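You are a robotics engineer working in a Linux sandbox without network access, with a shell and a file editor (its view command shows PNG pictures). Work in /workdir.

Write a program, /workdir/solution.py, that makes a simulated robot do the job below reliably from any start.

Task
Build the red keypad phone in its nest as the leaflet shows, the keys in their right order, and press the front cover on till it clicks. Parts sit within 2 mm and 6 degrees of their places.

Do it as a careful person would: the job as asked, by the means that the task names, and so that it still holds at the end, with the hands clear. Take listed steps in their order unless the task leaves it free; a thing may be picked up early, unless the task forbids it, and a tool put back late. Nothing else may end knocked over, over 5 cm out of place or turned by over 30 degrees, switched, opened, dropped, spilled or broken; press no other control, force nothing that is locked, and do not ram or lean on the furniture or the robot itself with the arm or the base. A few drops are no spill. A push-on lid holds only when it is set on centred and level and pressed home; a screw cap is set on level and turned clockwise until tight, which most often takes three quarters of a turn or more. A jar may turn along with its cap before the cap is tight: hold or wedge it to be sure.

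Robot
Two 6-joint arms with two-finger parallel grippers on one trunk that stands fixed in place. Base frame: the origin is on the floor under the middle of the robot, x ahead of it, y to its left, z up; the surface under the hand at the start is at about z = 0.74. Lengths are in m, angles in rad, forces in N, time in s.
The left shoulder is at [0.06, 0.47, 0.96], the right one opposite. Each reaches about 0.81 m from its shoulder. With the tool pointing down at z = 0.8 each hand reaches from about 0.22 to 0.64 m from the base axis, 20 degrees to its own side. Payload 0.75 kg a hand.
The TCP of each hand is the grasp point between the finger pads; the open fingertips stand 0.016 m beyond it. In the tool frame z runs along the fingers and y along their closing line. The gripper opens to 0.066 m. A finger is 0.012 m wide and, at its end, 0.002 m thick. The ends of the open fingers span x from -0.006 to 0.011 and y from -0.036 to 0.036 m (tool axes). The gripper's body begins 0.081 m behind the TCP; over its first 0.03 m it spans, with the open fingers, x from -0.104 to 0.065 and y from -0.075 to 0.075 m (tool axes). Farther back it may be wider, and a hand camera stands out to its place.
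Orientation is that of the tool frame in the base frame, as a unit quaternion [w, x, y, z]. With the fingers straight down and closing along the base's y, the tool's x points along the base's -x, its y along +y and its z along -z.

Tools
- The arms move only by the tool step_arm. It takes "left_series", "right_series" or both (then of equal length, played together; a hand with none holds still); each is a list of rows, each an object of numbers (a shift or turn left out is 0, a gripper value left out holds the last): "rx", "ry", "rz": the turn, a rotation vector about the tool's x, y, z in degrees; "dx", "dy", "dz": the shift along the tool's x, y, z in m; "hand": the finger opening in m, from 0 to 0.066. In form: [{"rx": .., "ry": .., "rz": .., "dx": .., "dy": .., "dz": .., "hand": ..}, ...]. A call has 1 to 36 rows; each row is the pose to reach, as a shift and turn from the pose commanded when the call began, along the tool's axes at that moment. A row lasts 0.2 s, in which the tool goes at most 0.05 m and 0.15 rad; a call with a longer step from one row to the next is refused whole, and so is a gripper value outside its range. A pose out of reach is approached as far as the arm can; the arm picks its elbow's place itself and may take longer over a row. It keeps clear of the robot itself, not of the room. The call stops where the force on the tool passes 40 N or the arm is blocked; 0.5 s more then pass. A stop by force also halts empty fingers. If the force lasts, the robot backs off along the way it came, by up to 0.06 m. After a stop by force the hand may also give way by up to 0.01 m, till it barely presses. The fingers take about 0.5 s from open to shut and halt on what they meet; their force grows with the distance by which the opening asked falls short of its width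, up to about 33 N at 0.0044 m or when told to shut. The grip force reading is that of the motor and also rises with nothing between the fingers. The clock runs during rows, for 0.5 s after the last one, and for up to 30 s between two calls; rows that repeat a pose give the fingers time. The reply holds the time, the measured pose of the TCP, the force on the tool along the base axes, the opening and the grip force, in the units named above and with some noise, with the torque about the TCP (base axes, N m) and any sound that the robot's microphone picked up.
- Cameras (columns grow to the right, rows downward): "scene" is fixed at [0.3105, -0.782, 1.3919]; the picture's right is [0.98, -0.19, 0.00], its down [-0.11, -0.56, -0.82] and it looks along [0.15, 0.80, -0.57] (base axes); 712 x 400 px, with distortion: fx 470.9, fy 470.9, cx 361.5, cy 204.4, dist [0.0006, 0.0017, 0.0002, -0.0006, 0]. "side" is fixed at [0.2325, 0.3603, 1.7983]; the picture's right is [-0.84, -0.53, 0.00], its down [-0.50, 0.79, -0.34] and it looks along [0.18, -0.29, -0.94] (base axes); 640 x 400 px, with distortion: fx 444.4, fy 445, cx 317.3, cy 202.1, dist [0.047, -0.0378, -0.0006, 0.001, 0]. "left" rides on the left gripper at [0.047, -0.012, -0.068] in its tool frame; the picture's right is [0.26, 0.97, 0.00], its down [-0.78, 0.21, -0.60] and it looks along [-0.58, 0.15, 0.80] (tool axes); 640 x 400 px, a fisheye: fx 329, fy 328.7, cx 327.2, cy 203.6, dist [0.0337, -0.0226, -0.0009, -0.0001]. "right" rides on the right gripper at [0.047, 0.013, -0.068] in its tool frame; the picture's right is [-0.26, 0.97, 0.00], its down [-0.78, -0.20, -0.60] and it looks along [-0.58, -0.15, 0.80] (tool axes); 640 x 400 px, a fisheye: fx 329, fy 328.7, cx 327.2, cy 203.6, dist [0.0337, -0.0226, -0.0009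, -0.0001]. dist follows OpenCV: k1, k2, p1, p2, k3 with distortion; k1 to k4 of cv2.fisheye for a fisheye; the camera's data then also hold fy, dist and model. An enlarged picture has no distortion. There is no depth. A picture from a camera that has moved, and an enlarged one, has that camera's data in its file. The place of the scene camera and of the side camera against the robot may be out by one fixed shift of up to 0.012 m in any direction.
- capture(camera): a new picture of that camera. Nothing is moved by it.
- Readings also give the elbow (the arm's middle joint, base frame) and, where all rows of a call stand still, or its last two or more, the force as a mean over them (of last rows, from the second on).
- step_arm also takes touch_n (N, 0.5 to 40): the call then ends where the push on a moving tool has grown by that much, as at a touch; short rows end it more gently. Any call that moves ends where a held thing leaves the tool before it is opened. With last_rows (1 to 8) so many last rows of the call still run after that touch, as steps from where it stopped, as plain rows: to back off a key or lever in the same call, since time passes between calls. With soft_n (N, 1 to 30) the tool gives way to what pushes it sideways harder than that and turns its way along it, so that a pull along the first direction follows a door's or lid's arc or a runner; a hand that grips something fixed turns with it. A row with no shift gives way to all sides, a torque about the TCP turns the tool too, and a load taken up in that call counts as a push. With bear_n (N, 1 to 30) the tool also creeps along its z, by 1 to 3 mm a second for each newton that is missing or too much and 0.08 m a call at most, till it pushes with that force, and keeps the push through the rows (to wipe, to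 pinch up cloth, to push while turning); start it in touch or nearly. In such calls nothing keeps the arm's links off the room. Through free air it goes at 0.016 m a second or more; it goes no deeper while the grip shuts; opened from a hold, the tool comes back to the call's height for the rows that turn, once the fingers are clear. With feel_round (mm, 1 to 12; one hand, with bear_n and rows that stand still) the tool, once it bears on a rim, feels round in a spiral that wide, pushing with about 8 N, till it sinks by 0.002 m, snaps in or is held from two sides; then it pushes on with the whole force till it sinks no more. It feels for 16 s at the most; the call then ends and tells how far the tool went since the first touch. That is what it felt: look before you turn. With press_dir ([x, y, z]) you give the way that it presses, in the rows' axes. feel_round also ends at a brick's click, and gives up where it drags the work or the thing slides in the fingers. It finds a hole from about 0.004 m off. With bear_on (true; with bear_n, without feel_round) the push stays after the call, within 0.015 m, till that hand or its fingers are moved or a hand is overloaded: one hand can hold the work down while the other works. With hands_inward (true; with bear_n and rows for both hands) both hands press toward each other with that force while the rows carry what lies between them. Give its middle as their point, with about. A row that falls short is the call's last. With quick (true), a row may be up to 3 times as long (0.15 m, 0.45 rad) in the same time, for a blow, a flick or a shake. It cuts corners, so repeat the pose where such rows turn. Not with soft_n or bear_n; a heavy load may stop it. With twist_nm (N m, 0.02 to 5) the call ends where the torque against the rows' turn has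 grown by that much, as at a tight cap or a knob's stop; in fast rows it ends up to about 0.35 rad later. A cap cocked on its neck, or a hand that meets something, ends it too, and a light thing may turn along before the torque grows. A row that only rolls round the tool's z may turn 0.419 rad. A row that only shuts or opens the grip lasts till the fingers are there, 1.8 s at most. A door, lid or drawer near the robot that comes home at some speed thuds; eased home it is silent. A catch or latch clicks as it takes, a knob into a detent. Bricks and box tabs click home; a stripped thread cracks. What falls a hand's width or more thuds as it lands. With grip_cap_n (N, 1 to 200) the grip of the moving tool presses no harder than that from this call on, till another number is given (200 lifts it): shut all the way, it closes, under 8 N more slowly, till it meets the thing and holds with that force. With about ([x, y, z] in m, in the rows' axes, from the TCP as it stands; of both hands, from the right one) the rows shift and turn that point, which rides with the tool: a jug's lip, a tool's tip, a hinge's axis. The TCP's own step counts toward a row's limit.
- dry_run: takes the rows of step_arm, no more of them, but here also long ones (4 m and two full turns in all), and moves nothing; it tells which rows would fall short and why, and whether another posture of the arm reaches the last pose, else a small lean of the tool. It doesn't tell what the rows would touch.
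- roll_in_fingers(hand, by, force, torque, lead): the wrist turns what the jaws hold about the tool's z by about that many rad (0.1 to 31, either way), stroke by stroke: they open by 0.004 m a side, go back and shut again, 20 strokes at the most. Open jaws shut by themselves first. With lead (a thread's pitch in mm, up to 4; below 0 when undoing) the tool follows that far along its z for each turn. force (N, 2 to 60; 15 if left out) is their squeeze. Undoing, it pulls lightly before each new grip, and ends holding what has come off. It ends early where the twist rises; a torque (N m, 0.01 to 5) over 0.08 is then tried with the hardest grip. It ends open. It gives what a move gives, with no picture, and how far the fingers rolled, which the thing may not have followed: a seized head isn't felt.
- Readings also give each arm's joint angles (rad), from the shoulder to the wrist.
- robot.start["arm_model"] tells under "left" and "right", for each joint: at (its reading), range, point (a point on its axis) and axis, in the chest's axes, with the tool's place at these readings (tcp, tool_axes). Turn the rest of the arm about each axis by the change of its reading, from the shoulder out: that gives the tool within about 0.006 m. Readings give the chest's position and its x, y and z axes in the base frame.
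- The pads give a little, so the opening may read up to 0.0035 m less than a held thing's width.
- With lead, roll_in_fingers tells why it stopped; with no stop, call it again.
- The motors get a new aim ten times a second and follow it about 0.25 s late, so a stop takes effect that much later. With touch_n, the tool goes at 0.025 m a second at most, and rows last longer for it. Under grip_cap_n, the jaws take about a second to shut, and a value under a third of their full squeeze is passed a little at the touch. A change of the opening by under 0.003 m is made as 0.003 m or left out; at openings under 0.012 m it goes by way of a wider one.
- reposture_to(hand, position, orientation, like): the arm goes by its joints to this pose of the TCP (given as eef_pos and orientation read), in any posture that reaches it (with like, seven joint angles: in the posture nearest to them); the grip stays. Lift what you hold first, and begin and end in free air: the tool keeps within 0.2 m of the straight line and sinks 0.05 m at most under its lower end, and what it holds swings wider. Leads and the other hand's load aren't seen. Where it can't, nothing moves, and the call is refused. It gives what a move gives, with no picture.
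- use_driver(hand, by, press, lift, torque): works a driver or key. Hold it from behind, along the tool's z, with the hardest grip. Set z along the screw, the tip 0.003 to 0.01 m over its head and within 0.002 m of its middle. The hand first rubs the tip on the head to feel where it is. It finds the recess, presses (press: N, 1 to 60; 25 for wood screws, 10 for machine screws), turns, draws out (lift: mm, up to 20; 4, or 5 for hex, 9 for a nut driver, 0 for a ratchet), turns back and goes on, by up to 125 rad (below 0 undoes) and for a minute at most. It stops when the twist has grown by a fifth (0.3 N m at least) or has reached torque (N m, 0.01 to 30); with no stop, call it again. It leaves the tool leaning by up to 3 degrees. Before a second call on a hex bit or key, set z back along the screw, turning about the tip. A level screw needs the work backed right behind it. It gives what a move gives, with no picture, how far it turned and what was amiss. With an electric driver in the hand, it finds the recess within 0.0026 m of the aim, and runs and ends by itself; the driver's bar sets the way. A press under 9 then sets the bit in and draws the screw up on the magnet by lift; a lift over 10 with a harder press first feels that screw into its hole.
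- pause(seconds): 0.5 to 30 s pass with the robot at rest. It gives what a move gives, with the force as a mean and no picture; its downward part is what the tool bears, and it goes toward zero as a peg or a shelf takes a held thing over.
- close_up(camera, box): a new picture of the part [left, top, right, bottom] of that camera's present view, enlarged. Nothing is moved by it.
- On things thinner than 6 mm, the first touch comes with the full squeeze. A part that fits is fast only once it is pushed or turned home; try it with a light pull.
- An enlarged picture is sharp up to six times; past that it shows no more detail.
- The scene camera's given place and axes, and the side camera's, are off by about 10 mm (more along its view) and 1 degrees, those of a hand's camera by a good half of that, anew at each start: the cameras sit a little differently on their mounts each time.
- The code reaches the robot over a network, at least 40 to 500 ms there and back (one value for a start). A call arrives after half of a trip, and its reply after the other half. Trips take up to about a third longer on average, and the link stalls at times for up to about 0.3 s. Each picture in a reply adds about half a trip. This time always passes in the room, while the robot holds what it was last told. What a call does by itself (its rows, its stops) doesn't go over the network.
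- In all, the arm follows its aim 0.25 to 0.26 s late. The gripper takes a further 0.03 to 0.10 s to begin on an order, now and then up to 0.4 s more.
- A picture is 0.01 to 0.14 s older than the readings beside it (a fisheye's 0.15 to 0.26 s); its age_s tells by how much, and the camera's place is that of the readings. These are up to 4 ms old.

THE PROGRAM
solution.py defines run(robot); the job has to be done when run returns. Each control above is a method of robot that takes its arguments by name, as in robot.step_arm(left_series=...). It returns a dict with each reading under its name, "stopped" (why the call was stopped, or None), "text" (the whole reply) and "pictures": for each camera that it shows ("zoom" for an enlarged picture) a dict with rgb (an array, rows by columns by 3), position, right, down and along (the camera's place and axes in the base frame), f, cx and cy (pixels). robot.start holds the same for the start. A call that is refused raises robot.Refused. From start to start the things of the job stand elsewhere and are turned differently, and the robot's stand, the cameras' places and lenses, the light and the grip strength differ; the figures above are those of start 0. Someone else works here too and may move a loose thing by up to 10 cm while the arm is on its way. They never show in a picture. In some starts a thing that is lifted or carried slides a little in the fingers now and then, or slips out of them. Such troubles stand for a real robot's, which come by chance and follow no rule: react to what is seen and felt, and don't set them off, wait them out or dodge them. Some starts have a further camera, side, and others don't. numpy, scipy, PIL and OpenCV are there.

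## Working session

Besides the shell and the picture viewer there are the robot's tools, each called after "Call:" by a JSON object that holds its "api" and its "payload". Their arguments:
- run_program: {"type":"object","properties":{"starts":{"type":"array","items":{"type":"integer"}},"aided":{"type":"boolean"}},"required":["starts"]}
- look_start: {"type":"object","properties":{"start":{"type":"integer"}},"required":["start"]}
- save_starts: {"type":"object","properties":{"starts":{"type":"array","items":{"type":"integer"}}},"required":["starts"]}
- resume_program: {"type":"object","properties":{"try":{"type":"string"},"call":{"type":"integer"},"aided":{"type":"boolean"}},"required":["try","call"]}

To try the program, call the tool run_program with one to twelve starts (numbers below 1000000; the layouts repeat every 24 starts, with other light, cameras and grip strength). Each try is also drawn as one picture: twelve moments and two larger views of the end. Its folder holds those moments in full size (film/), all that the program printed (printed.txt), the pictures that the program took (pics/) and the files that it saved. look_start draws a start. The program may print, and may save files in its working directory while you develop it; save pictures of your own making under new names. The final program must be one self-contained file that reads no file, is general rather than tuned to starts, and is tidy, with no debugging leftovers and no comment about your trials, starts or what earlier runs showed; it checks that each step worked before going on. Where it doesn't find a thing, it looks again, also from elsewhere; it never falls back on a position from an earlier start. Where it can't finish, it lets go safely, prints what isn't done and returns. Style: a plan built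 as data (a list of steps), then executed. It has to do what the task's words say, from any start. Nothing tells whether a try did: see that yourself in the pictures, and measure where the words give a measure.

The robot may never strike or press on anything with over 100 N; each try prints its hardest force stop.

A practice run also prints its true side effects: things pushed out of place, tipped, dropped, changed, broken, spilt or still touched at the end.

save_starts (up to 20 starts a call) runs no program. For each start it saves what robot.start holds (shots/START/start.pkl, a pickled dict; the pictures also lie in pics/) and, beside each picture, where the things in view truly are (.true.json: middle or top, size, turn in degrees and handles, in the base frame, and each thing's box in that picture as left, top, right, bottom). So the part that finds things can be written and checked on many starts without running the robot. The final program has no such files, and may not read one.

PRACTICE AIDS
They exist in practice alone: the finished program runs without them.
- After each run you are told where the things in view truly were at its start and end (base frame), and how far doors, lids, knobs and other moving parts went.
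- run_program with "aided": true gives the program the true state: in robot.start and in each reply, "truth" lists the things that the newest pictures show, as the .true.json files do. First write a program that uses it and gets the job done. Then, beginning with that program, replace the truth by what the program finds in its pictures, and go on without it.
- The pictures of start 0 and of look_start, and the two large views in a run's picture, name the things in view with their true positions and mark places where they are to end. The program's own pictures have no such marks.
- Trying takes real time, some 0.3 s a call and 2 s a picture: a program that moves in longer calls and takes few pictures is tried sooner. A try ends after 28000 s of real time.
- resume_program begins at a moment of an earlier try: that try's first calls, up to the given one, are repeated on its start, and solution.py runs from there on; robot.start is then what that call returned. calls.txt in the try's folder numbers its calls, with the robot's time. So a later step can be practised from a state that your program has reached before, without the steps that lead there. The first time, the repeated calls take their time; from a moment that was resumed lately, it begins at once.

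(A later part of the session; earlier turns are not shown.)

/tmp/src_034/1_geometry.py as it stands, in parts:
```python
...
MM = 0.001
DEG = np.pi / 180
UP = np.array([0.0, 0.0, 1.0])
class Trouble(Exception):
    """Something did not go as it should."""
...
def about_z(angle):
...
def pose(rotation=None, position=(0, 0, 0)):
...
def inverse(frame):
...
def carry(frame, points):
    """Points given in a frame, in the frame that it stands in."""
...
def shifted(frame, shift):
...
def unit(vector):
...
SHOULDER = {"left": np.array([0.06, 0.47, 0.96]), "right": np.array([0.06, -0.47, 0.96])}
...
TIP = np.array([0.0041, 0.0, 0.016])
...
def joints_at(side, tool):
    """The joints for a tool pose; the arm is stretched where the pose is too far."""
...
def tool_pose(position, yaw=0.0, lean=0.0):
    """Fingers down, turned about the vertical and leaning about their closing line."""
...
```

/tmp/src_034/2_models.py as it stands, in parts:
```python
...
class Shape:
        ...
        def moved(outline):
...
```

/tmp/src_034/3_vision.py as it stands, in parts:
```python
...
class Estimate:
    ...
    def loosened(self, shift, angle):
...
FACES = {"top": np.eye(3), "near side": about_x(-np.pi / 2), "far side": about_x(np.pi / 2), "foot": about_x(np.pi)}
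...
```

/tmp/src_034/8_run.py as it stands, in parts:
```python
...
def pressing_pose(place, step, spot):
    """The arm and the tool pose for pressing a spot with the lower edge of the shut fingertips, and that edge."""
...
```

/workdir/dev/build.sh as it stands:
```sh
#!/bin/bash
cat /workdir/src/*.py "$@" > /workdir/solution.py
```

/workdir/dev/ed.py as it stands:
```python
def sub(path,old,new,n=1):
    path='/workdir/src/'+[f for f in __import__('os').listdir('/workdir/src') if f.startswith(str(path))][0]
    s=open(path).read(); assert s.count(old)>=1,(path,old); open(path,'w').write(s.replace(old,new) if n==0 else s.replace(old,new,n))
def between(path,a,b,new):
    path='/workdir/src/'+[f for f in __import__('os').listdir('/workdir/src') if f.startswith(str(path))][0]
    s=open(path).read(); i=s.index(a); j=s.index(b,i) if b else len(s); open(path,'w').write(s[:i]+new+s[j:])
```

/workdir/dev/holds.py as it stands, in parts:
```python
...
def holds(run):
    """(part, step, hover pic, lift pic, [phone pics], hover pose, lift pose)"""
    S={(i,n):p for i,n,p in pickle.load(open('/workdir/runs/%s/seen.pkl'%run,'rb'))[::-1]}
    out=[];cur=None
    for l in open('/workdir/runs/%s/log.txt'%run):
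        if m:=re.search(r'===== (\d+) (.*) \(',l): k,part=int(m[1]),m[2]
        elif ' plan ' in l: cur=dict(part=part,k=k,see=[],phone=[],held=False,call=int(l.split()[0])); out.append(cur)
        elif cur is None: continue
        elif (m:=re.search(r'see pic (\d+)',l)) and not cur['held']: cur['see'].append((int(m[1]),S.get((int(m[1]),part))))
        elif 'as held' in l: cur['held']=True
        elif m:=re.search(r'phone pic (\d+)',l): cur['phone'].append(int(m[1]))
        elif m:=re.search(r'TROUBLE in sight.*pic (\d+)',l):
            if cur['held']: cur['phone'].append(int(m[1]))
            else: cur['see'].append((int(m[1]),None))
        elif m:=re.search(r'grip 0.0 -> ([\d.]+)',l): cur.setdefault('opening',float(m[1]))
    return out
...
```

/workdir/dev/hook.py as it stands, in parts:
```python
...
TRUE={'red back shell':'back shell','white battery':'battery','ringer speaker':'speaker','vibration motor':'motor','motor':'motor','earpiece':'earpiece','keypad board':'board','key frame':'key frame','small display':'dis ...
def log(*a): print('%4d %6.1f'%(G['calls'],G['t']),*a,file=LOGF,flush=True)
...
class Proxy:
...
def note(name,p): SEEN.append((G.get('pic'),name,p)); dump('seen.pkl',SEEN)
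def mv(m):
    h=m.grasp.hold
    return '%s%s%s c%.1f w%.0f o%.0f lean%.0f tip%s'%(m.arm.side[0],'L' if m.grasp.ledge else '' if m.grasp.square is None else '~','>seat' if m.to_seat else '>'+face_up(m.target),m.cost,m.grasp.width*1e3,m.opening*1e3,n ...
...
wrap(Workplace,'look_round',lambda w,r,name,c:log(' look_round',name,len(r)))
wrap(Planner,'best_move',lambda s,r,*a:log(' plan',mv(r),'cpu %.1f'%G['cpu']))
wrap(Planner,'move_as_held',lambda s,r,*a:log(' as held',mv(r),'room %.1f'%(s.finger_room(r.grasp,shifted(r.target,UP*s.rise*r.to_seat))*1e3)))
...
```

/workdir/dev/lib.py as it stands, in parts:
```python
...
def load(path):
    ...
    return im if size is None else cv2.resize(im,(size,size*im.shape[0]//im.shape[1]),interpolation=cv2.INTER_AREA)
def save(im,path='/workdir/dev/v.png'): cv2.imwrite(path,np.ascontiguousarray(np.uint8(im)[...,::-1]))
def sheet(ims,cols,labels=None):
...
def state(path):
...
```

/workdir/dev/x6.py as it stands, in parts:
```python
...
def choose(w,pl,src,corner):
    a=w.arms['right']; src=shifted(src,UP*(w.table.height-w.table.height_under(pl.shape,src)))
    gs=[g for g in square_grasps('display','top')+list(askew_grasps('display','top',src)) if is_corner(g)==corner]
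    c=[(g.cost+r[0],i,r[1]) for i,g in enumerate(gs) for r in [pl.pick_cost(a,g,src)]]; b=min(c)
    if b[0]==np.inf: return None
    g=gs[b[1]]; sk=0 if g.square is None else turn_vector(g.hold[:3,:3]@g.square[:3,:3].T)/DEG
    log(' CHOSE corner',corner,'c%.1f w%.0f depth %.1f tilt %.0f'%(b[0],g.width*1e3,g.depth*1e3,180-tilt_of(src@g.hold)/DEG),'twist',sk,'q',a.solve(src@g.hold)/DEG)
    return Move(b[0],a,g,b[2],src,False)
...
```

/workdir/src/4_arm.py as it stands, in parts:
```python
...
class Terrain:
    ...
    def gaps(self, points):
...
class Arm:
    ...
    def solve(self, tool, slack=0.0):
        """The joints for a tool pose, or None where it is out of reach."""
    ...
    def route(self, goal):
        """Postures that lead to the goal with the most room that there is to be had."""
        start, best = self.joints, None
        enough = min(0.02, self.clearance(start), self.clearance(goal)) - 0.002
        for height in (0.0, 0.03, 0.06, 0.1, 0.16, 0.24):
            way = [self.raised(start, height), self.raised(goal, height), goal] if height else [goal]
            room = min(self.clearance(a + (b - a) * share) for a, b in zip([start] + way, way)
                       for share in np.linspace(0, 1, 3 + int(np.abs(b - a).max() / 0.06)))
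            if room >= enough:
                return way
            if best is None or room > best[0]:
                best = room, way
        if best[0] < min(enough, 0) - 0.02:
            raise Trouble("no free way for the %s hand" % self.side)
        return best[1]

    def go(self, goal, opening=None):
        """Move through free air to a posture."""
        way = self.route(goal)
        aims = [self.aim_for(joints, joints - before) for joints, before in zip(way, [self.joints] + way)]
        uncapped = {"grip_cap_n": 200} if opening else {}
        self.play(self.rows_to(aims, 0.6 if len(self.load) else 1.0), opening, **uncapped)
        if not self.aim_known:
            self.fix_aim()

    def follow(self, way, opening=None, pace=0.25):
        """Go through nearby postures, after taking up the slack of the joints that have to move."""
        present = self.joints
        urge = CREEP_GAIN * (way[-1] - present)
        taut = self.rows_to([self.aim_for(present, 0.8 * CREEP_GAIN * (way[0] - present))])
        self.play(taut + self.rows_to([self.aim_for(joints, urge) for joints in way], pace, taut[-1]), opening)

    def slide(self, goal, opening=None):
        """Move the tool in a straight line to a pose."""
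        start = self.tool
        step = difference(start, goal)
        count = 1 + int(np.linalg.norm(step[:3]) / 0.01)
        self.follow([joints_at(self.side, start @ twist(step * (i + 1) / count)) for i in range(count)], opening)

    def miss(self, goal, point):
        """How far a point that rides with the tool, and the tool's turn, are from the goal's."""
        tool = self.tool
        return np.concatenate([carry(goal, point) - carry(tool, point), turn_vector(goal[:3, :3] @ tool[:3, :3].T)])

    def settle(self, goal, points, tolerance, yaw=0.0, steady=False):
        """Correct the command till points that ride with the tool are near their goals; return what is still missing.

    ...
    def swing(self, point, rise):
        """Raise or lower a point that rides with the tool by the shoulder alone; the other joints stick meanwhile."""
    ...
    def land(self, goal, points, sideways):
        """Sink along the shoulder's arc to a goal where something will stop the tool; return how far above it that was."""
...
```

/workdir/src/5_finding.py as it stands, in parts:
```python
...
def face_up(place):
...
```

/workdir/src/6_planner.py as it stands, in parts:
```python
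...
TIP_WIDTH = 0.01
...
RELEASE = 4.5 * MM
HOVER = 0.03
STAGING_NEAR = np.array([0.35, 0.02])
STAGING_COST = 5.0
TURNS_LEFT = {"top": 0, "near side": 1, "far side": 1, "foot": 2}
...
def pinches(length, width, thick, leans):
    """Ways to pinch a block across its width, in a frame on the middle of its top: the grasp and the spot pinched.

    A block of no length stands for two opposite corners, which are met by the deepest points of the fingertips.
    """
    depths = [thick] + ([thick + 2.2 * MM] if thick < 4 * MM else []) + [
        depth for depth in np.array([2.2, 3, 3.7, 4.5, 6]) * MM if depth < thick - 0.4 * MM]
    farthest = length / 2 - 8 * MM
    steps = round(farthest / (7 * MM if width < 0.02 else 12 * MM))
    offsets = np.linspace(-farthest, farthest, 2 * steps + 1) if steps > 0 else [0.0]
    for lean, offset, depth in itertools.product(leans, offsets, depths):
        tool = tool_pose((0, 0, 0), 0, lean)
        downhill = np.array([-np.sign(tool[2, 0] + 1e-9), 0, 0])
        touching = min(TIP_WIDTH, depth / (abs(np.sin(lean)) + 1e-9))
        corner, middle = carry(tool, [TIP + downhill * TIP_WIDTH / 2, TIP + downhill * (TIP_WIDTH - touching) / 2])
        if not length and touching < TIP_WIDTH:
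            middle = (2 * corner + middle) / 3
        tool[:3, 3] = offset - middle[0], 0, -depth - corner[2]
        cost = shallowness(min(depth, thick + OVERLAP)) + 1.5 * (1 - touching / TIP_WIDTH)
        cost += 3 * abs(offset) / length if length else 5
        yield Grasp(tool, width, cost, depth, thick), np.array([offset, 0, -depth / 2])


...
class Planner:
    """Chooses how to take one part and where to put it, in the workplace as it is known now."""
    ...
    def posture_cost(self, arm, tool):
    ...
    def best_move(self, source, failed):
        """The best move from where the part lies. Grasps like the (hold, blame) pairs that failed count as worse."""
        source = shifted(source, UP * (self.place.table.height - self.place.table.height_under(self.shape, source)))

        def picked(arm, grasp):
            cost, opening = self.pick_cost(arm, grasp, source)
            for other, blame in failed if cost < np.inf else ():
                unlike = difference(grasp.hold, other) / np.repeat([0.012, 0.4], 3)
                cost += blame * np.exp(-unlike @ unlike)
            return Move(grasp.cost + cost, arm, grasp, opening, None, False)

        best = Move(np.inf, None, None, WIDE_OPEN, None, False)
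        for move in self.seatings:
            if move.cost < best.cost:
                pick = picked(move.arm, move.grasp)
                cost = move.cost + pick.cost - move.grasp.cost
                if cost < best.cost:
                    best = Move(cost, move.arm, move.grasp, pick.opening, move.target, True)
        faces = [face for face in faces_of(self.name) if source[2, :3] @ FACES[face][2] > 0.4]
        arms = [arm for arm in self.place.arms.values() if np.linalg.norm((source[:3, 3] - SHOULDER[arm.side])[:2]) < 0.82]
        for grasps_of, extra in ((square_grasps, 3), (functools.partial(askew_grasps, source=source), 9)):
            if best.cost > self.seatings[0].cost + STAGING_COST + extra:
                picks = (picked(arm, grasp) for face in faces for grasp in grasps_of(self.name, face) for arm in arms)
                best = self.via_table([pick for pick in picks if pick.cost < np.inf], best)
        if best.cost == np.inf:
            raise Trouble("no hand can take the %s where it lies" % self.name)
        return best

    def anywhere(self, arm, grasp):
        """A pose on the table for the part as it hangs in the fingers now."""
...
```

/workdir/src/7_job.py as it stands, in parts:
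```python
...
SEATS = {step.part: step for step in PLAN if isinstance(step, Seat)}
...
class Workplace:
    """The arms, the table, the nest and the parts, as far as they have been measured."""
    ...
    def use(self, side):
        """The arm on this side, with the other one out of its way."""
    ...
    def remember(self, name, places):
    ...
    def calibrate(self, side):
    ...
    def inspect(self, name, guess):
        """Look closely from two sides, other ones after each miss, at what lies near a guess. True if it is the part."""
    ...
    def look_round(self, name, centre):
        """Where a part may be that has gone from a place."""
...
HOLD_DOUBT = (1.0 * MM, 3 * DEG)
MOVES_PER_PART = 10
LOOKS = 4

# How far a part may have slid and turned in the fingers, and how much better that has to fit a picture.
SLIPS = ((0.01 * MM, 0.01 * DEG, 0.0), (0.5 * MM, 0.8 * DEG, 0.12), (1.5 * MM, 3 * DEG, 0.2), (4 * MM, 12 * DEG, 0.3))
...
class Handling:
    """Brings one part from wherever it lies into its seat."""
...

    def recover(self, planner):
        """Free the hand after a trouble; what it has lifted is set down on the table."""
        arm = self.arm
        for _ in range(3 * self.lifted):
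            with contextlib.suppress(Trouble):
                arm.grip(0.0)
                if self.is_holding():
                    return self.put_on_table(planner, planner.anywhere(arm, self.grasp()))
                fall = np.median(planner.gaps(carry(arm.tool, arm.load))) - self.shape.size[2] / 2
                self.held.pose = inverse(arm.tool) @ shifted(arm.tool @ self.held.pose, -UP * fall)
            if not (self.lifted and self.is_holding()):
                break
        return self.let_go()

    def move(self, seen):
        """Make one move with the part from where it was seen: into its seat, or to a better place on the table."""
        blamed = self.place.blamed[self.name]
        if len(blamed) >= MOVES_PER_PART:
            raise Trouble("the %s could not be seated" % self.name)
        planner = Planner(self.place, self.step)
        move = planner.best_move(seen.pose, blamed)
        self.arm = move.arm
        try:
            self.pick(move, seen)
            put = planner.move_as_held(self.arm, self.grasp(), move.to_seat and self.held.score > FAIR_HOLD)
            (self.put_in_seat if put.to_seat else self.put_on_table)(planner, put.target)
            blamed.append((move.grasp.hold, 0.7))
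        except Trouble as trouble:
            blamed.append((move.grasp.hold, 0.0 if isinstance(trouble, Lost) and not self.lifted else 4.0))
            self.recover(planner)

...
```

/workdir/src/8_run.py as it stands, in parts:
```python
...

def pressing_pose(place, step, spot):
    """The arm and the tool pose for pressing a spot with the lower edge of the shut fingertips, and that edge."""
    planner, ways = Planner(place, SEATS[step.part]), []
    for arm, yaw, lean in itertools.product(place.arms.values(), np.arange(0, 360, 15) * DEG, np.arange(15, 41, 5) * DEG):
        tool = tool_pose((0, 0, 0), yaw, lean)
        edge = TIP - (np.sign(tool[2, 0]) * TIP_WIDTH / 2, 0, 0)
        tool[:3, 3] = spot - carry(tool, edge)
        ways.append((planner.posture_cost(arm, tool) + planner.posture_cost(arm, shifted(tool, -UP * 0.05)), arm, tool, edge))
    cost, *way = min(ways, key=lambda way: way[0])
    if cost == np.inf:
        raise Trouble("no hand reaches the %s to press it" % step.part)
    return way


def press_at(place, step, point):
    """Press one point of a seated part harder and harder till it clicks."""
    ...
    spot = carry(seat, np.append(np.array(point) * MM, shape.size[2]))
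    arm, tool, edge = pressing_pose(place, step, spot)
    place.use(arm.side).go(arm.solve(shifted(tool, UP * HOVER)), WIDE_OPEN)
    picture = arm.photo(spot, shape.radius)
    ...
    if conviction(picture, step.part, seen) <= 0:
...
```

Call:
{"api": "run_program", "payload": {"starts": [2,4,7,9,13,16,17,20], "aided": true}}

```text
start 2: the program ran to its end; ended at 180 s after 125 calls; force stops 0; side effects: none; picture: runs/035_start2/film.png
truly, at the start (base frame, m): red back shell middle [0.353, 0.219, 0.746], turned -13.0 degrees; white battery middle [0.547, 0.154, 0.743], turned -126.0 degrees; ringer speaker middle [0.49, 0.232, 0.753], turned -90.0 degrees; vibration motor middle [0.49, 0.282, 0.753], turned -90.0 degrees; keypad board middle [0.697, 0.319, 0.747], turned -83.0 degrees; small display middle [0.627, -0.07, 0.751], turned -91.0 degrees; earpiece middle [0.491, 0.337, 0.753], turned -88.0 degrees; key frame middle [0.537, -0.108, 0.75], turned -92.0 degrees; call key row middle [0.701, -0.149, 0.743], turned -89.0 degrees; key row one to three middle [0.393, -0.069, 0.743], turned -121.0 degrees; key row four to six middle [0.557, -0.252, 0.743], turned -108.0 degrees; key row seven to nine middle [0.672, -0.1, 0.743], turned -81.0 degrees; star key row middle [0.416, -0.169, 0.743], turned -80.0 degrees; red front cover middle [0.632, -0.3, 0.744], turned 166.0 degrees
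truly, at the end (base frame, m): red back shell middle [0.353, 0.219, 0.746], turned -13.0 degrees; white battery middle [0.547, 0.154, 0.743], turned -126.0 degrees; ringer speaker middle [0.49, 0.232, 0.753], turned -90.0 degrees; vibration motor middle [0.49, 0.282, 0.753], turned -90.0 degrees; keypad board middle [0.697, 0.319, 0.747], turned -83.0 degrees; small display middle [0.661, -0.053, 0.743], turned -90.0 degrees; earpiece middle [0.491, 0.337, 0.753], turned -88.0 degrees; key frame middle [0.537, -0.108, 0.75], turned -92.0 degrees; call key row middle [0.701, -0.149, 0.743], turned -89.0 degrees; key row one to three middle [0.393, -0.069, 0.743], turned -121.0 degrees; key row four to six middle [0.557, -0.252, 0.743], turned -108.0 degrees; key row seven to nine middle [0.672, -0.1, 0.743], turned -81.0 degrees; star key row middle [0.416, -0.169, 0.743], turned -80.0 degrees; red front cover middle [0.632, -0.3, 0.744], turned 166.0 degrees; leaflet middle [0.818, 0.046, 0.873], turned -90.0 degrees

start 4: the program ran to its end; ended at 420 s after 260 calls; force stops 0; side effects: none; picture: runs/035_start4/film.png
truly, at the start (base frame, m): red back shell middle [0.597, 0.196, 0.746], turned 12.0 degrees; white battery middle [0.577, 0.325, 0.748], turned -101.0 degrees; ringer speaker middle [0.49, 0.282, 0.753], turned -90.0 degrees; keypad board middle [0.664, 0.41, 0.749], turned -72.0 degrees; small display middle [0.609, -0.034, 0.748], turned -90.0 degrees; key frame middle [0.472, -0.02, 0.747], turned -83.0 degrees; call key row middle [0.576, -0.186, 0.743], turned -63.0 degrees; key row one to three middle [0.403, -0.035, 0.743], turned -104.0 degrees; key row four to six middle [0.682, -0.133, 0.743], turned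 -102.0 degrees; key row seven to nine middle [0.604, -0.11, 0.752], turned -100.0 degrees; star key row middle [0.441, -0.15, 0.743], turned -117.0 degrees; red front cover middle [0.461, -0.256, 0.744], turned 50.0 degrees; jaw screw middle [0.42, -0.745, 0.755], turned -90.0 degrees; stubby screwdriver middle [0.33, -0.757, 0.756], turned -86.0 degrees; jaw screw middle [0.42, -0.781, 0.755], turned -90.0 degrees; blue holder jaw middle [0.525, -0.768, 0.748], turned 180.0 degrees
truly, at the end (base frame, m): red back shell middle [0.597, 0.196, 0.746], turned 12.0 degrees; white battery middle [0.577, 0.325, 0.748], turned -101.0 degrees; ringer speaker middle [0.49, 0.282, 0.753], turned -90.0 degrees; vibration motor middle [0.49, 0.332, 0.753], turned -90.0 degrees; keypad board middle [0.664, 0.41, 0.749], turned -72.0 degrees; small display middle [0.353, 0.014, 0.742], turned -121.0 degrees; earpiece middle [0.49, 0.383, 0.753], turned -90.0 degrees; key frame middle [0.472, -0.02, 0.747], turned -83.0 degrees; call key row middle [0.576, -0.186, 0.743], turned -63.0 degrees; key row one to three middle [0.403, -0.035, 0.743], turned -104.0 degrees; key row four to six middle [0.682, -0.133, 0.743], turned -102.0 degrees; key row seven to nine middle [0.604, -0.11, 0.752], turned -100.0 degrees; star key row middle [0.441, -0.15, 0.743], turned -117.0 degrees; red front cover middle [0.461, -0.256, 0.744], turned 50.0 degrees; leaflet middle [0.789, 0.13, 0.873], turned -85.0 degrees

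start 7: the program ran to its end; ended at 383 s after 220 calls; force stops 0; side effects: none; picture: runs/035_start7/film.png
truly, at the start (base frame, m): red back shell middle [0.358, 0.077, 0.746], turned -57.0 degrees; white battery middle [0.566, 0.136, 0.743], turned -94.0 degrees; ringer speaker middle [0.491, 0.228, 0.753], turned -90.0 degrees; vibration motor middle [0.49, 0.282, 0.753], turned -90.0 degrees; keypad board middle [0.589, 0.305, 0.749], turned -96.0 degrees; small display middle [0.629, -0.1, 0.753], turned -101.0 degrees; earpiece middle [0.49, 0.332, 0.753], turned -90.0 degrees; key frame middle [0.484, -0.086, 0.748], turned -96.0 degrees; call key row middle [0.606, -0.21, 0.745], turned -90.0 degrees; key row one to three middle [0.421, -0.113, 0.743], turned -77.0 degrees; key row four to six middle [0.684, -0.125, 0.743], turned -111.0 degrees; key row seven to nine middle [0.474, -0.212, 0.743], turned -95.0 degrees; star key row middle [0.515, -0.182, 0.754], turned -87.0 degrees; red front cover middle [0.732, -0.258, 0.744], turned 59.0 degrees
truly, at the end (base frame, m): red back shell middle [0.358, 0.077, 0.746], turned -57.0 degrees; white battery middle [0.566, 0.136, 0.743], turned -94.0 degrees; ringer speaker middle [0.491, 0.228, 0.753], turned -90.0 degrees; vibration motor middle [0.49, 0.282, 0.753], turned -90.0 degrees; keypad board middle [0.589, 0.305, 0.749], turned -96.0 degrees; small display middle [0.35, -0.021, 0.742], turned -119.0 degrees; earpiece middle [0.49, 0.332, 0.753], turned -90.0 degrees; key frame middle [0.484, -0.086, 0.748], turned -96.0 degrees; call key row middle [0.606, -0.21, 0.745], turned -90.0 degrees; key row one to three middle [0.421, -0.113, 0.743], turned -77.0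 degrees; key row four to six middle [0.684, -0.125, 0.743], turned -111.0 degrees; key row seven to nine middle [0.474, -0.212, 0.743], turned -95.0 degrees; star key row middle [0.515, -0.182, 0.754], turned -87.0 degrees; red front cover middle [0.732, -0.258, 0.744], turned 59.0 degrees

start 9: the program ran to its end; ended at 156 s after 116 calls; force stops 0; side effects: none; picture: runs/035_start9/film.png
truly, at the start (base frame, m): red back shell middle [0.328, 0.03, 0.746], turned 7.0 degrees; white battery middle [0.502, 0.157, 0.743], turned -89.0 degrees; ringer speaker middle [0.49, 0.232, 0.753], turned -90.0 degrees; vibration motor middle [0.49, 0.282, 0.753], turned -90.0 degrees; keypad board middle [0.572, 0.385, 0.747], turned -60.0 degrees; small display middle [0.658, -0.075, 0.749], turned -111.0 degrees; earpiece middle [0.49, 0.332, 0.753], turned -90.0 degrees; key frame middle [0.42, -0.07, 0.741], turned -66.0 degrees; call key row middle [0.599, -0.143, 0.743], turned -83.0 degrees; key row one to three middle [0.38, -0.174, 0.743], turned -104.0 degrees; key row four to six middle [0.68, -0.195, 0.743], turned -97.0 degrees; key row seven to nine middle [0.634, -0.198, 0.751], turned -97.0 degrees; star key row middle [0.554, -0.157, 0.751], turned -88.0 degrees; red front cover middle [0.699, -0.296, 0.744], turned -61.0 degrees
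truly, at the end (base frame, m): red back shell middle [0.328, 0.03, 0.746], turned 7.0 degrees; white battery middle [0.502, 0.157, 0.743], turned -89.0 degrees; ringer speaker middle [0.49, 0.232, 0.753], turned -90.0 degrees; keypad board middle [0.572, 0.385, 0.747], turned -60.0 degrees; small display middle [0.669, -0.058, 0.742], turned -100.0 degrees; key frame middle [0.42, -0.07, 0.741], turned -66.0 degrees; call key row middle [0.599, -0.143, 0.743], turned -83.0 degrees; key row one to three middle [0.38, -0.174, 0.743], turned -104.0 degrees; key row four to six middle [0.68, -0.195, 0.743], turned -97.0 degrees; key row seven to nine middle [0.634, -0.198, 0.751], turned -97.0 degrees; star key row middle [0.554, -0.157, 0.751], turned -88.0 degrees; red front cover middle [0.699, -0.296, 0.744], turned -61.0 degrees; leaflet middle [0.803, 0.097, 0.873], turned -91.0 degrees

start 13: the program ran to its end; ended at 222 s after 133 calls; force stops 0; side effects: none; picture: runs/035_start13/film.png
truly, at the start (base frame, m): red back shell middle [0.359, 0.06, 0.746], turned -26.0 degrees; white battery middle [0.579, 0.283, 0.754], turned -91.0 degrees; ringer speaker middle [0.49, 0.282, 0.753], turned -90.0 degrees; vibration motor middle [0.49, 0.332, 0.753], turned -90.0 degrees; keypad board middle [0.592, 0.407, 0.752], turned -86.0 degrees; small display middle [0.622, -0.016, 0.75], turned -99.0 degrees; earpiece middle [0.49, 0.383, 0.753], turned -90.0 degrees; key frame middle [0.492, -0.052, 0.75], turned -91.0 degrees; call key row middle [0.608, -0.127, 0.754], turned -95.0 degrees; key row one to three middle [0.487, -0.125, 0.754], turned -96.0 degrees; key row four to six middle [0.68, -0.147, 0.743], turned -85.0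 degrees; key row seven to nine middle [0.571, -0.105, 0.75], turned -92.0 degrees; star key row middle [0.432, -0.127, 0.743], turned -119.0 degrees; red front cover middle [0.642, -0.233, 0.744], turned -80.0 degrees
truly, at the end (base frame, m): red back shell middle [0.359, 0.06, 0.746], turned -26.0 degrees; white battery middle [0.579, 0.283, 0.754], turned -91.0 degrees; ringer speaker middle [0.49, 0.282, 0.753], turned -90.0 degrees; vibration motor middle [0.49, 0.332, 0.753], turned -90.0 degrees; keypad board middle [0.592, 0.407, 0.752], turned -86.0 degrees; small display middle [0.629, -0.005, 0.748], turned -114.0 degrees; earpiece middle [0.49, 0.383, 0.753], turned -90.0 degrees; key frame middle [0.492, -0.052, 0.75], turned -91.0 degrees; call key row middle [0.608, -0.127, 0.754], turned -95.0 degrees; key row one to three middle [0.487, -0.125, 0.754], turned -96.0 degrees; key row four to six middle [0.68, -0.147, 0.743], turned -85.0 degrees; key row seven to nine middle [0.571, -0.105, 0.75], turned -92.0 degrees; star key row middle [0.432, -0.127, 0.743], turned -119.0 degrees; red front cover middle [0.642, -0.233, 0.744], turned -80.0 degrees; leaflet middle [0.781, 0.118, 0.873], turned -94.0 degrees

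start 16: the program ran to its end; ended at 303 s after 228 calls; force stops 0; side effects: none; picture: runs/035_start16/film.png
truly, at the start (base frame, m): red back shell middle [0.367, 0.108, 0.746], turned -167.0 degrees; white battery middle [0.543, 0.185, 0.743], turned -105.0 degrees; ringer speaker middle [0.49, 0.232, 0.753], turned -90.0 degrees; keypad board middle [0.68, 0.324, 0.748], turned -58.0 degrees; small display middle [0.64, -0.066, 0.75], turned -74.0 degrees; earpiece middle [0.49, 0.333, 0.753], turned -90.0 degrees; key frame middle [0.423, -0.054, 0.741], turned -121.0 degrees; call key row middle [0.602, -0.226, 0.743], turned -87.0 degrees; key row one to three middle [0.476, -0.139, 0.743], turned -103.0 degrees; key row four to six middle [0.65, -0.217, 0.743], turned -82.0 degrees; key row seven to nine middle [0.436, -0.186, 0.743], turned -80.0 degrees; star key row middle [0.588, -0.085, 0.743], turned -88.0 degrees; red front cover middle [0.445, -0.364, 0.744], turned -44.0 degrees; stubby screwdriver middle [0.33, -0.807, 0.756], turned -86.0 degrees; jaw screw middle [0.42, -0.831, 0.755], turned -90.0 degrees; blue holder jaw middle [0.525, -0.818, 0.748], turned 180.0 degrees
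truly, at the end (base frame, m): red back shell middle [0.367, 0.108, 0.746], turned -167.0 degrees; white battery middle [0.543, 0.185, 0.743], turned -105.0 degrees; ringer speaker middle [0.49, 0.232, 0.753], turned -90.0 degrees; keypad board middle [0.68, 0.324, 0.748], turned -58.0 degrees; small display middle [0.329, -0.001, 0.742], turned -179.0 degrees; earpiece middle [0.49, 0.333, 0.753], turned -90.0 degrees; key frame middle [0.423, -0.054, 0.741], turned -121.0 degrees; call key row middle [0.602, -0.226, 0.743], turned -87.0 degrees; key row one to three middle [0.476, -0.139, 0.743], turned -103.0 degrees; key row four to six middle [0.65, -0.217, 0.743], turned -82.0 degrees; key row seven to nine middle [0.436, -0.186, 0.743], turned -80.0 degrees; star key row middle [0.588, -0.085, 0.743], turned -88.0 degrees; red front cover middle [0.445, -0.364, 0.744], turned -44.0 degrees; leaflet middle [0.789, 0.011, 0.873], turned -89.0 degrees

start 17: the program ran to its end; ended at 308 s after 227 calls; force stops 0; side effects: none; picture: runs/035_start17/film.png
truly, at the start (base frame, m): red back shell middle [0.339, 0.23, 0.746], turned 161.0 degrees; white battery middle [0.623, 0.218, 0.743], turned -130.0 degrees; ringer speaker middle [0.49, 0.282, 0.753], turned -90.0 degrees; vibration motor middle [0.49, 0.332, 0.753], turned -90.0 degrees; keypad board middle [0.58, 0.439, 0.743], turned -120.0 degrees; small display middle [0.641, -0.04, 0.753], turned -96.0 degrees; earpiece middle [0.49, 0.382, 0.753], turned -90.0 degrees; key frame middle [0.452, -0.057, 0.741], turned -74.0 degrees; call key row middle [0.53, -0.184, 0.743], turned -62.0 degrees; key row one to three middle [0.383, -0.118, 0.743], turned -52.0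 degrees; key row four to six middle [0.615, -0.192, 0.743], turned -103.0 degrees; key row seven to nine middle [0.578, -0.089, 0.743], turned -87.0 degrees; star key row middle [0.625, -0.129, 0.754], turned -100.0 degrees; red front cover middle [0.622, -0.316, 0.744], turned -72.0 degrees
truly, at the end (base frame, m): red back shell middle [0.339, 0.23, 0.746], turned 161.0 degrees; white battery middle [0.623, 0.218, 0.743], turned -130.0 degrees; ringer speaker middle [0.49, 0.282, 0.753], turned -90.0 degrees; vibration motor middle [0.49, 0.332, 0.753], turned -90.0 degrees; keypad board middle [0.58, 0.439, 0.743], turned -120.0 degrees; small display middle [0.621, -0.058, 0.75], turned -53.0 degrees; earpiece middle [0.49, 0.382, 0.753], turned -90.0 degrees; key frame middle [0.452, -0.057, 0.741], turned -74.0 degrees; call key row middle [0.53, -0.184, 0.743], turned -62.0 degrees; key row one to three middle [0.383, -0.118, 0.743], turned -52.0 degrees; key row four to six middle [0.615, -0.192, 0.743], turned -103.0 degrees; key row seven to nine middle [0.578, -0.089, 0.743], turned -87.0 degrees; star key row middle [0.625, -0.129, 0.754], turned -100.0 degrees; red front cover middle [0.622, -0.316, 0.744], turned -72.0 degrees; leaflet middle [0.785, 0.124, 0.873], turned -94.0 degrees

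start 20: the program ran to its end; ended at 330 s after 263 calls; force stops 0; side effects: none; picture: runs/035_start20/film.png
truly, at the start (base frame, m): red back shell middle [0.396, 0.204, 0.746], turned -156.0 degrees; white battery middle [0.563, 0.183, 0.743], turned -93.0 degrees; ringer speaker middle [0.49, 0.232, 0.753], turned -90.0 degrees; vibration motor middle [0.49, 0.282, 0.753], turned -90.0 degrees; keypad board middle [0.68, 0.354, 0.748], turned -113.0 degrees; small display middle [0.632, -0.09, 0.753], turned -85.0 degrees; earpiece middle [0.49, 0.332, 0.753], turned -90.0 degrees; key frame middle [0.472, -0.082, 0.747], turned -96.0 degrees; call key row middle [0.594, -0.158, 0.751], turned -95.0 degrees; key row one to three middle [0.378, -0.058, 0.743], turned -107.0 degrees; key row four to six middle [0.64, -0.16, 0.752], turned -105.0 degrees; key row seven to nine middle [0.564, -0.197, 0.751], turned -91.0 degrees; star key row middle [0.398, -0.186, 0.743], turned -89.0 degrees; red front cover middle [0.626, -0.3, 0.744], turned 2.0 degrees
truly, at the end (base frame, m): red back shell middle [0.396, 0.204, 0.746], turned -156.0 degrees; white battery middle [0.563, 0.183, 0.743], turned -93.0 degrees; ringer speaker middle [0.49, 0.232, 0.753], turned -90.0 degrees; vibration motor middle [0.49, 0.282, 0.753], turned -90.0 degrees; keypad board middle [0.68, 0.354, 0.748], turned -113.0 degrees; small display middle [0.319, 0.062, 0.742], turned -29.0 degrees; earpiece middle [0.49, 0.332, 0.753], turned -90.0 degrees; key frame middle [0.472, -0.082, 0.747], turned -96.0 degrees; call key row middle [0.594, -0.158, 0.751], turned -95.0 degrees; key row one to three middle [0.378, -0.058, 0.743], turned -107.0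 degrees; key row four to six middle [0.64, -0.16, 0.752], turned -105.0 degrees; key row seven to nine middle [0.564, -0.197, 0.751], turned -91.0 degrees; star key row middle [0.398, -0.186, 0.743], turned -89.0 degrees; red front cover middle [0.626, -0.3, 0.744], turned 2.0 degrees; leaflet middle [0.794, 0.052, 0.873], turned -98.0 degrees
```

```bash
cd /workdir; for s in 2 9 13 17 4 7 16 20; do echo "== $s"; grep -E "CHOSE|RESULT|NONE|grip 0.0|inspect|Traceback" runs/035_start$s/log.txt | sed -E 's/^ *[0-9]+ +[0-9.]+ +//; s/inspect display (True|False) pic ([0-9]+).*T\[/\1 p\2 T[/; s/CHOSE corner/\n  C/; s/grip 0.0 -> /g/; s/ F [0-9.]+//; s/RESULT//; s/ q \[.*//; s/  +/ /g' | tr '\n' '|' | sed 's/| C/\n C/g; s/||/|/g' | cut -c1-230; echo; done
```

```text
== 2
True p15 T[627 -70 740|y-91 t25]|
 C True c14.6 w53 depth 2.2 tilt 45 twist [0. 0. 0.]|g10.3| failed 1 the fingers have missed the display|True p18 T[648 -54 740|y-88 t16]|
 C True c17.1 w53 depth 3.0 tilt 43 twist [0. 0. 0.]|g52.7| held 1|True p23 T[647 -56 740|y-92 t16]|
 C True c16.9 w53 depth 3.0 tilt 43 twist [0. 0. 0.]|g0.0| failed 1 the fingers have missed the display|True p26 T[661 -53 740|y-90 t4]|NONE corner 0|True p28 T[661 -53 740|y-90 t4]|NONE corner 0|True p30 T[661 -53 740|y-90 t4]|NO

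== 9
True p15 T[658 -75 740|y-111 t25]|
 C True c14.3 w53 depth 3.0 tilt 43 twist [0. 0. 0.]|g52.8| held 1|True p20 T[659 -75 740|y-109 t24]|
 C True c14.3 w53 depth 3.0 tilt 43 twist [0. 0. 0.]|g0.0| failed 1 the fingers have missed the display|True p23 T[669 -58 740|y-100 t0]|NONE corner 1|True p25 T[669 -58 740|y-100 t0]|NONE corner 0|True p27 T[669 -58 740|y-100 t0]

== 13
True p15 T[622 -16 740|y-99 t20]|NONE corner 1|True p17 T[622 -16 740|y-99 t20]|NONE corner 1|True p19 T[622 -16 740|y-99 t20]|NONE corner 1|True p21 T[622 -16 740|y-99 t20]|
 C False c12.8 w33 depth 3.5 tilt 44 twist [16. -1.1 -7.9]|g33.1| held 0|True p26 T[623 -14 740|y-93 t20]|
 C False c16.9 w34 depth 3.5 tilt 52 twist [ 0. -0. -24.]|g33.4| held 0|True p31 T[629 -5 740|y-114 t14]|NONE corner 1|

== 17
True p15 T[641 -40 751|y-96 t0]|
 C True c14.3 w53 depth 5.7 tilt 45 twist 0|g53.0| held 1|True p20 T[639 -41 751|y-96 t0]|
 C True c13.9 w53 depth 5.7 tilt 45 twist 0|g53.0| held 1|True p25 T[640 -41 751|y-97 t0]|
 C True c14.1 w53 depth 5.7 tilt 45 twist 0|g53.0| held 1|True p30 T[641 -42 751|y-97 t0]|
 C False c15.6 w33 depth 3.0 tilt 43 twist [ 15.9 -2.2 -15.9]|g33.7| held 0|True p35 T[639 -40 751|y-105 t0]|
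 C False c12.2 w34 depth 5.7 tilt 42 twist [ 8. -0.6 -8. ]|g34.7| failed 0 the right arm stopped: stopped in row 1 (right hand): the held thing left the tool; the commanded pose is now the measured one|g0.0|True p39 T[624 -55 740|
 C True c15.2 w53 depth 2.2 tilt 40 twist 0|g47.8| failed 1 the fingers have missed the display|

== 4
True p15 T[609 -34 740|y-90 t21]|
 C True c17.4 w53 depth 3.0 tilt 43 twist 0|g52.9| held 1|True p20 T[607 -34 740|y-91 t20]|
 C True c15.8 w53 depth 2.2 tilt 42 twist 0|g52.9| held 1|True p25 T[606 -36 740|y-90 t0]|
 C True c11.8 w53 depth 3.5 tilt 40 twist 0|g52.9| held 1|True p30 T[606 -40 740|y-90 t0]|
 C False c9.9 w42 depth 3.5 tilt 41 twist [-0. -0. 16.]|g42.5| held 0|True p35 T[606 -36 740|y-77 t17]|
 C False c6.6 w42 depth 5.7 tilt 42 twist 0|g41.4| held 0|True p40 T[605 -33 740|y-77 t16]|
 C True c13.2 w53 depth 2.2 tilt 42 twist 0|g52.9|True p44 T[353 14 740|y-121 t0]|

== 7
True p15 T[629 -100 751|y-101 t0]|
 C True c8.7 w53 depth 5.7 tilt 35 twist 0|g53.1| held 1|True p20 T[628 -100 751|y-101 t0]|
 C True c8.6 w53 depth 5.7 tilt 35 twist 0|g53.1| held 1|True p25 T[626 -106 740|y-96 t25]|
 C True c19.2 w51 depth 3.0 tilt 41 twist [ 10.1 -12.4 0. ]|g51.1| failed 1 the right arm stopped: stopped in row 4 (right hand): the held thing left the tool; the commanded pose is now the measured one|g0.0|True p29 T[604 -100 74
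 C False c6.7 w34 depth 2.2 tilt 33 twist 0|g33.2| held 0|True p34 T[603 -102 740|y53 t14]|
 C False c2.0 w34 depth 3.5 tilt 30 twist 0|g33.3| held 0|True p39 T[603 -104 740|y52 t14]|
 C True c7.1 w53 depth 5.7 tilt 33 twist 0|g53.1|True p43 T[350 -21 740|y-119 t0]|

== 16
True p15 T[640 -66 740|y-74 t19]|
 C True c11.7 w53 depth 5.7 tilt 43 twist [0. 0. 0.]|g52.9| held 1|True p20 T[640 -66 740|y-74 t20]|
 C True c11.5 w53 depth 5.7 tilt 36 twist [0. 0. 0.]|g52.9| held 1|True p25 T[640 -67 740|y-75 t20]|
 C True c11.2 w53 depth 5.7 tilt 36 twist [0. 0. 0.]|g52.9| held 1|True p30 T[638 -66 740|y-76 t20]|
 C False c11.2 w42 depth 3.5 tilt 37 twist [-1.1 7.9 16. ]|g41.6| held 0|True p35 T[639 -64 740|y-64 t18]|
 C False c6.3 w42 depth 5.7 tilt 40 twist 0|g41.3| held 0|True p40 T[640 -63 740|y-64 t17]|
 C True c14.0 w53 depth 5.7 tilt 43 twist [0. 0. 0.]|g52.9|True p44 T[329 -1 740|y-179 t0]|

== 20
True p15 T[632 -90 751|y-85 t0]|
 C True c7.2 w53 depth 5.7 tilt 35 twist 0|g52.9| held 1|True p20 T[632 -90 751|y-85 t0]|
 C True c7.2 w53 depth 5.7 tilt 35 twist 0|g52.9| held 1|True p25 T[630 -89 751|y-85 t0]|
 C True c7.1 w53 depth 5.7 tilt 35 twist 0|g52.9| held 1|True p30 T[629 -90 751|y-85 t0]|
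 C False c2.6 w42 depth 5.7 tilt 40 twist 0|g41.4| held 0|True p35 T[627 -91 751|y-86 t0]|
 C False c2.7 w42 depth 5.7 tilt 40 twist 0|g41.4| held 0|True p40 T[626 -93 751|y-86 t0]|
 C True c6.9 w53 depth 5.7 tilt 35 twist 0|g52.9|True p44 T[319 62 740|y-29 t0]|
```

```bash
cd /workdir/dev; export OMP_NUM_THREADS=1 OPENBLAS_NUM_THREADS=1; cat > /tmp/e5.py <<'E'
import sys; sys.path.insert(0,'/workdir/dev')
from ed import *
sub('6_','''    depths = [thick] + ([thick + 2.2 * MM] if thick < 4 * MM else []) + [
        depth for depth in np.array([2.2, 3, 3.7, 4.5, 6]) * MM if depth < thick - 0.4 * MM]
''','''    depths = [thick] + ([thick + 2.2 * MM] if thick < 4 * MM else []) + [
        depth for depth in np.array([2.2, 3, 3.7, 4.5, 6]) * MM if depth < thick - 0.4 * MM and length]
''')
sub('6_','''        cost += 3 * abs(offset) / length if length else 5
''','''        cost += 3 * abs(offset) / length if length else 3 if depth > thick else 8
''')
sub('6_','''        if best.cost == np.inf:
            raise Trouble("no hand can take the %s where it lies" % self.name)
        return best

''','''        return best

    def touching(self, spot, leans, depth):
        """How to set the shut fingertips' lower edge on a spot, with reach to spare below it: arm, tool pose, edge."""
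        ways = []
        for arm, yaw, lean in itertools.product(self.place.arms.values(), range(0, 360, 15), leans):
            tool = tool_pose((0, 0, 0), yaw * DEG, lean * DEG)
            edge = TIP - (np.sign(tool[2, 0]) * TIP_WIDTH / 2, 0, 0)
            tool[:3, 3] = spot - carry(tool, edge)
            ways.append((self.posture_cost(arm, tool) + self.posture_cost(arm, shifted(tool, -UP * depth)), arm, tool, edge))
        cost, *way = min(ways, key=lambda way: way[0])
        if cost == np.inf:
            raise Trouble("no hand reaches the %s" % self.name)
        return way

    def dragging(self, source):
        """Where to press on a part that no hand can take, and the freest way to draw it nearer."""
        face = FACES[face_up(source)]
        top, extent = source @ inverse(pose(face, -face @ self.shape.middle)), np.abs(face @ self.shape.size)
        grid = np.array(list(itertools.product(np.linspace(-0.5, 0.5, 7), repeat=2)))
        spots = carry(top, np.column_stack([grid * np.maximum(extent[:2] - 0.012, 0), np.full(len(grid), extent[2] / 2)]))
        underside = carry(top, np.column_stack([grid * extent[:2], np.full(len(grid), -extent[2] / 2)]))
        shoulder = min(SHOULDER.values(), key=lambda shoulder: np.linalg.norm(shoulder - source[:3, 3]))
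        inward = unit((shoulder - source[:3, 3]) * (1, 1, 0))

        def hindrance(way):
            return 4 * np.mean([self.gaps(underside + way * share) < -3 * MM for share in (0.6, 1.0)]) - unit(way) @ inward

        return spots[np.argmax(spots @ inward)], min((about_z(angle * DEG) @ inward * DRAG for angle in range(-60, 61, 20)),
                                                     key=hindrance)

''')
sub('6_','''HOVER = 0.03
''','''HOVER = 0.03
DRAG = 0.045
''')
between('8_','def pressing_pose','def press_at','')
sub('8_','''    arm, tool, edge = pressing_pose(place, step, spot)
''','''    arm, tool, edge = Planner(place, SEATS[step.part]).touching(spot, range(15, 41, 5), 0.05)
''')
sub('7_','''    def recover(self, planner):''','''    def drag(self, planner, seen):
        """Press the shut fingertips on the part and draw it over the mat toward the robot."""
        spot, way = planner.dragging(seen.pose)
        arm, tool, edge = planner.touching(spot, (-50, -45, -35, -25, 15, 25, 35), 0.0)
        self.place.use(arm.side).go(arm.solve(shifted(tool, UP * HOVER)), 0.0)
        self.place.loose[self.name] = [seen.moved(pose(None, 0.6 * way)).loosened(*HOLD_DOUBT)]
        with contextlib.suppress(Stopped):
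            arm.land(tool, edge[None], 1.5 * MM)
            pressed = shifted(arm.tool, -UP * DRAG_DEPTH)
            arm.follow([joints_at(arm.side, shifted(pressed, way * share)) for share in np.linspace(0, 1, 6)], pace=0.1)
        arm.swing(edge, 8 * MM)
        arm.slide(shifted(arm.tool, UP * HOVER))

    def recover(self, planner):''')
sub('7_','''LOOKS = 4
''','''LOOKS = 4
DRAG_DEPTH = 0.014
''')
sub('7_','''        self.arm = move.arm
        try:
''','''        if move.cost == np.inf:
            blamed.append((np.eye(4), 0.0))
            self.drag(planner, seen)
            return
        self.arm = move.arm
        try:
''')
E
python /tmp/e5.py; sed -i "s/^wrap(Planner,'best_move',lambda s,r,\*a:log(' plan',mv(r),/wrap(Handling,'drag',None,lambda h,*a:log(' > drag'))\nwrap(Planner,'best_move',lambda s,r,*a:log(' plan',mv(r) if r.arm else 'none>drag c99 w0 o0 lean0 tip[0 0 0]',/" hook.py; sed -i "s/^def mv(m):$/def mv(m):\n    if m.arm is None: return 'DRAG'/" p4.py
cat > x7.py <<'E'
def run(robot):
    robot=Proxy(robot)
    try:
        w=Workplace(robot); w.calibrate('right')
        global side_for; side_for=lambda p:'right'
        T={TRUE[t['name']]:np.array(t['centre']) for t in robot.start['truth'] if t['name'] in TRUE}
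        far=max((n for n in T if 'row' in n),key=lambda n:np.linalg.norm((T[n]-SHOULDER['right'])[:2]))
        for name,times in (('display',2),(far,1),('front cover',1)):
            log('===== 0',name,'(')
            w.remember(name,w.look_round(name,T[name]))
            for k in range(times+1):
                if not w.loose[name] or not w.inspect(name,w.loose[name][0]) and not any(w.inspect(name,g) for g in w.look_round(name,T[name])[:2]): break
                if k==times: break
                seen=w.loose[name][0]; h=Handling(w,SEATS[name]); pl=Planner(w,h.step); log(' DRAG',*[x*1e3 for x in pl.dragging(seen.pose)])
                try: h.drag(pl,seen)
                except Trouble as e: log(' RESULT failed',e)
    except Exception: log(traceback.format_exc()); print(traceback.format_exc()[-600:])
    log('END cpu %.0f'%time.process_time())
E
./build.sh hook.py x7.py; python p4.py 034_start17:display 033_start13:display 033_start16:display 034_start2:display 034_start7:display 028_start4:display 028_start9:display 2>&1 | tail -20; python - <<'E'
from lib import *
S=pickle.load(open('../runs/034_start17/seen.pkl','rb')); w=state('034_start17/state_6.pkl'); src=[q for j,n,q in S if n=='display'][-1]
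pl=Planner(w,SEATS['display']); s,way=pl.dragging(src); print(s,way*1e3); a,t,e=pl.touching(s,(-50,-45,-35,-25,15,25,35),0); print(a.side,a.solve(t)/DEG)
E
```

```text
034_start17
  display    t 0 r>top t0 c28 w53 o63 l-45 tip[-2  2  1] 2s
033_start13
  display    t21 r~>top t27 c26 w33 o49 l58 tip[12  1  0] 2s
033_start16
  display    t19 r~>top t30 c28 w42 o56 l46 tip[0 2 1] 2s
034_start2
  display    t25 r~>top t27 c28 w34 o58 l59 tip[-1  0  2] 2s
034_start7
  display    t 1 r~>top t14 c20 w34 o48 l33 tip[13  0 -2] 2s
028_start4
  display    t 0 l>top t0 c31 w53 o58 l-40 tip[2 2 3] 2s
028_start9
  display    t25 r~>top t30 c38 w31 o54 l-44 tip[-1  2 -2] 2s
[ 0.66 -0.05  0.75] [-25.26 -37.24   0.  ]
right [ 36.84  66.41  48.39 -19.05  16.25  22.75]
```

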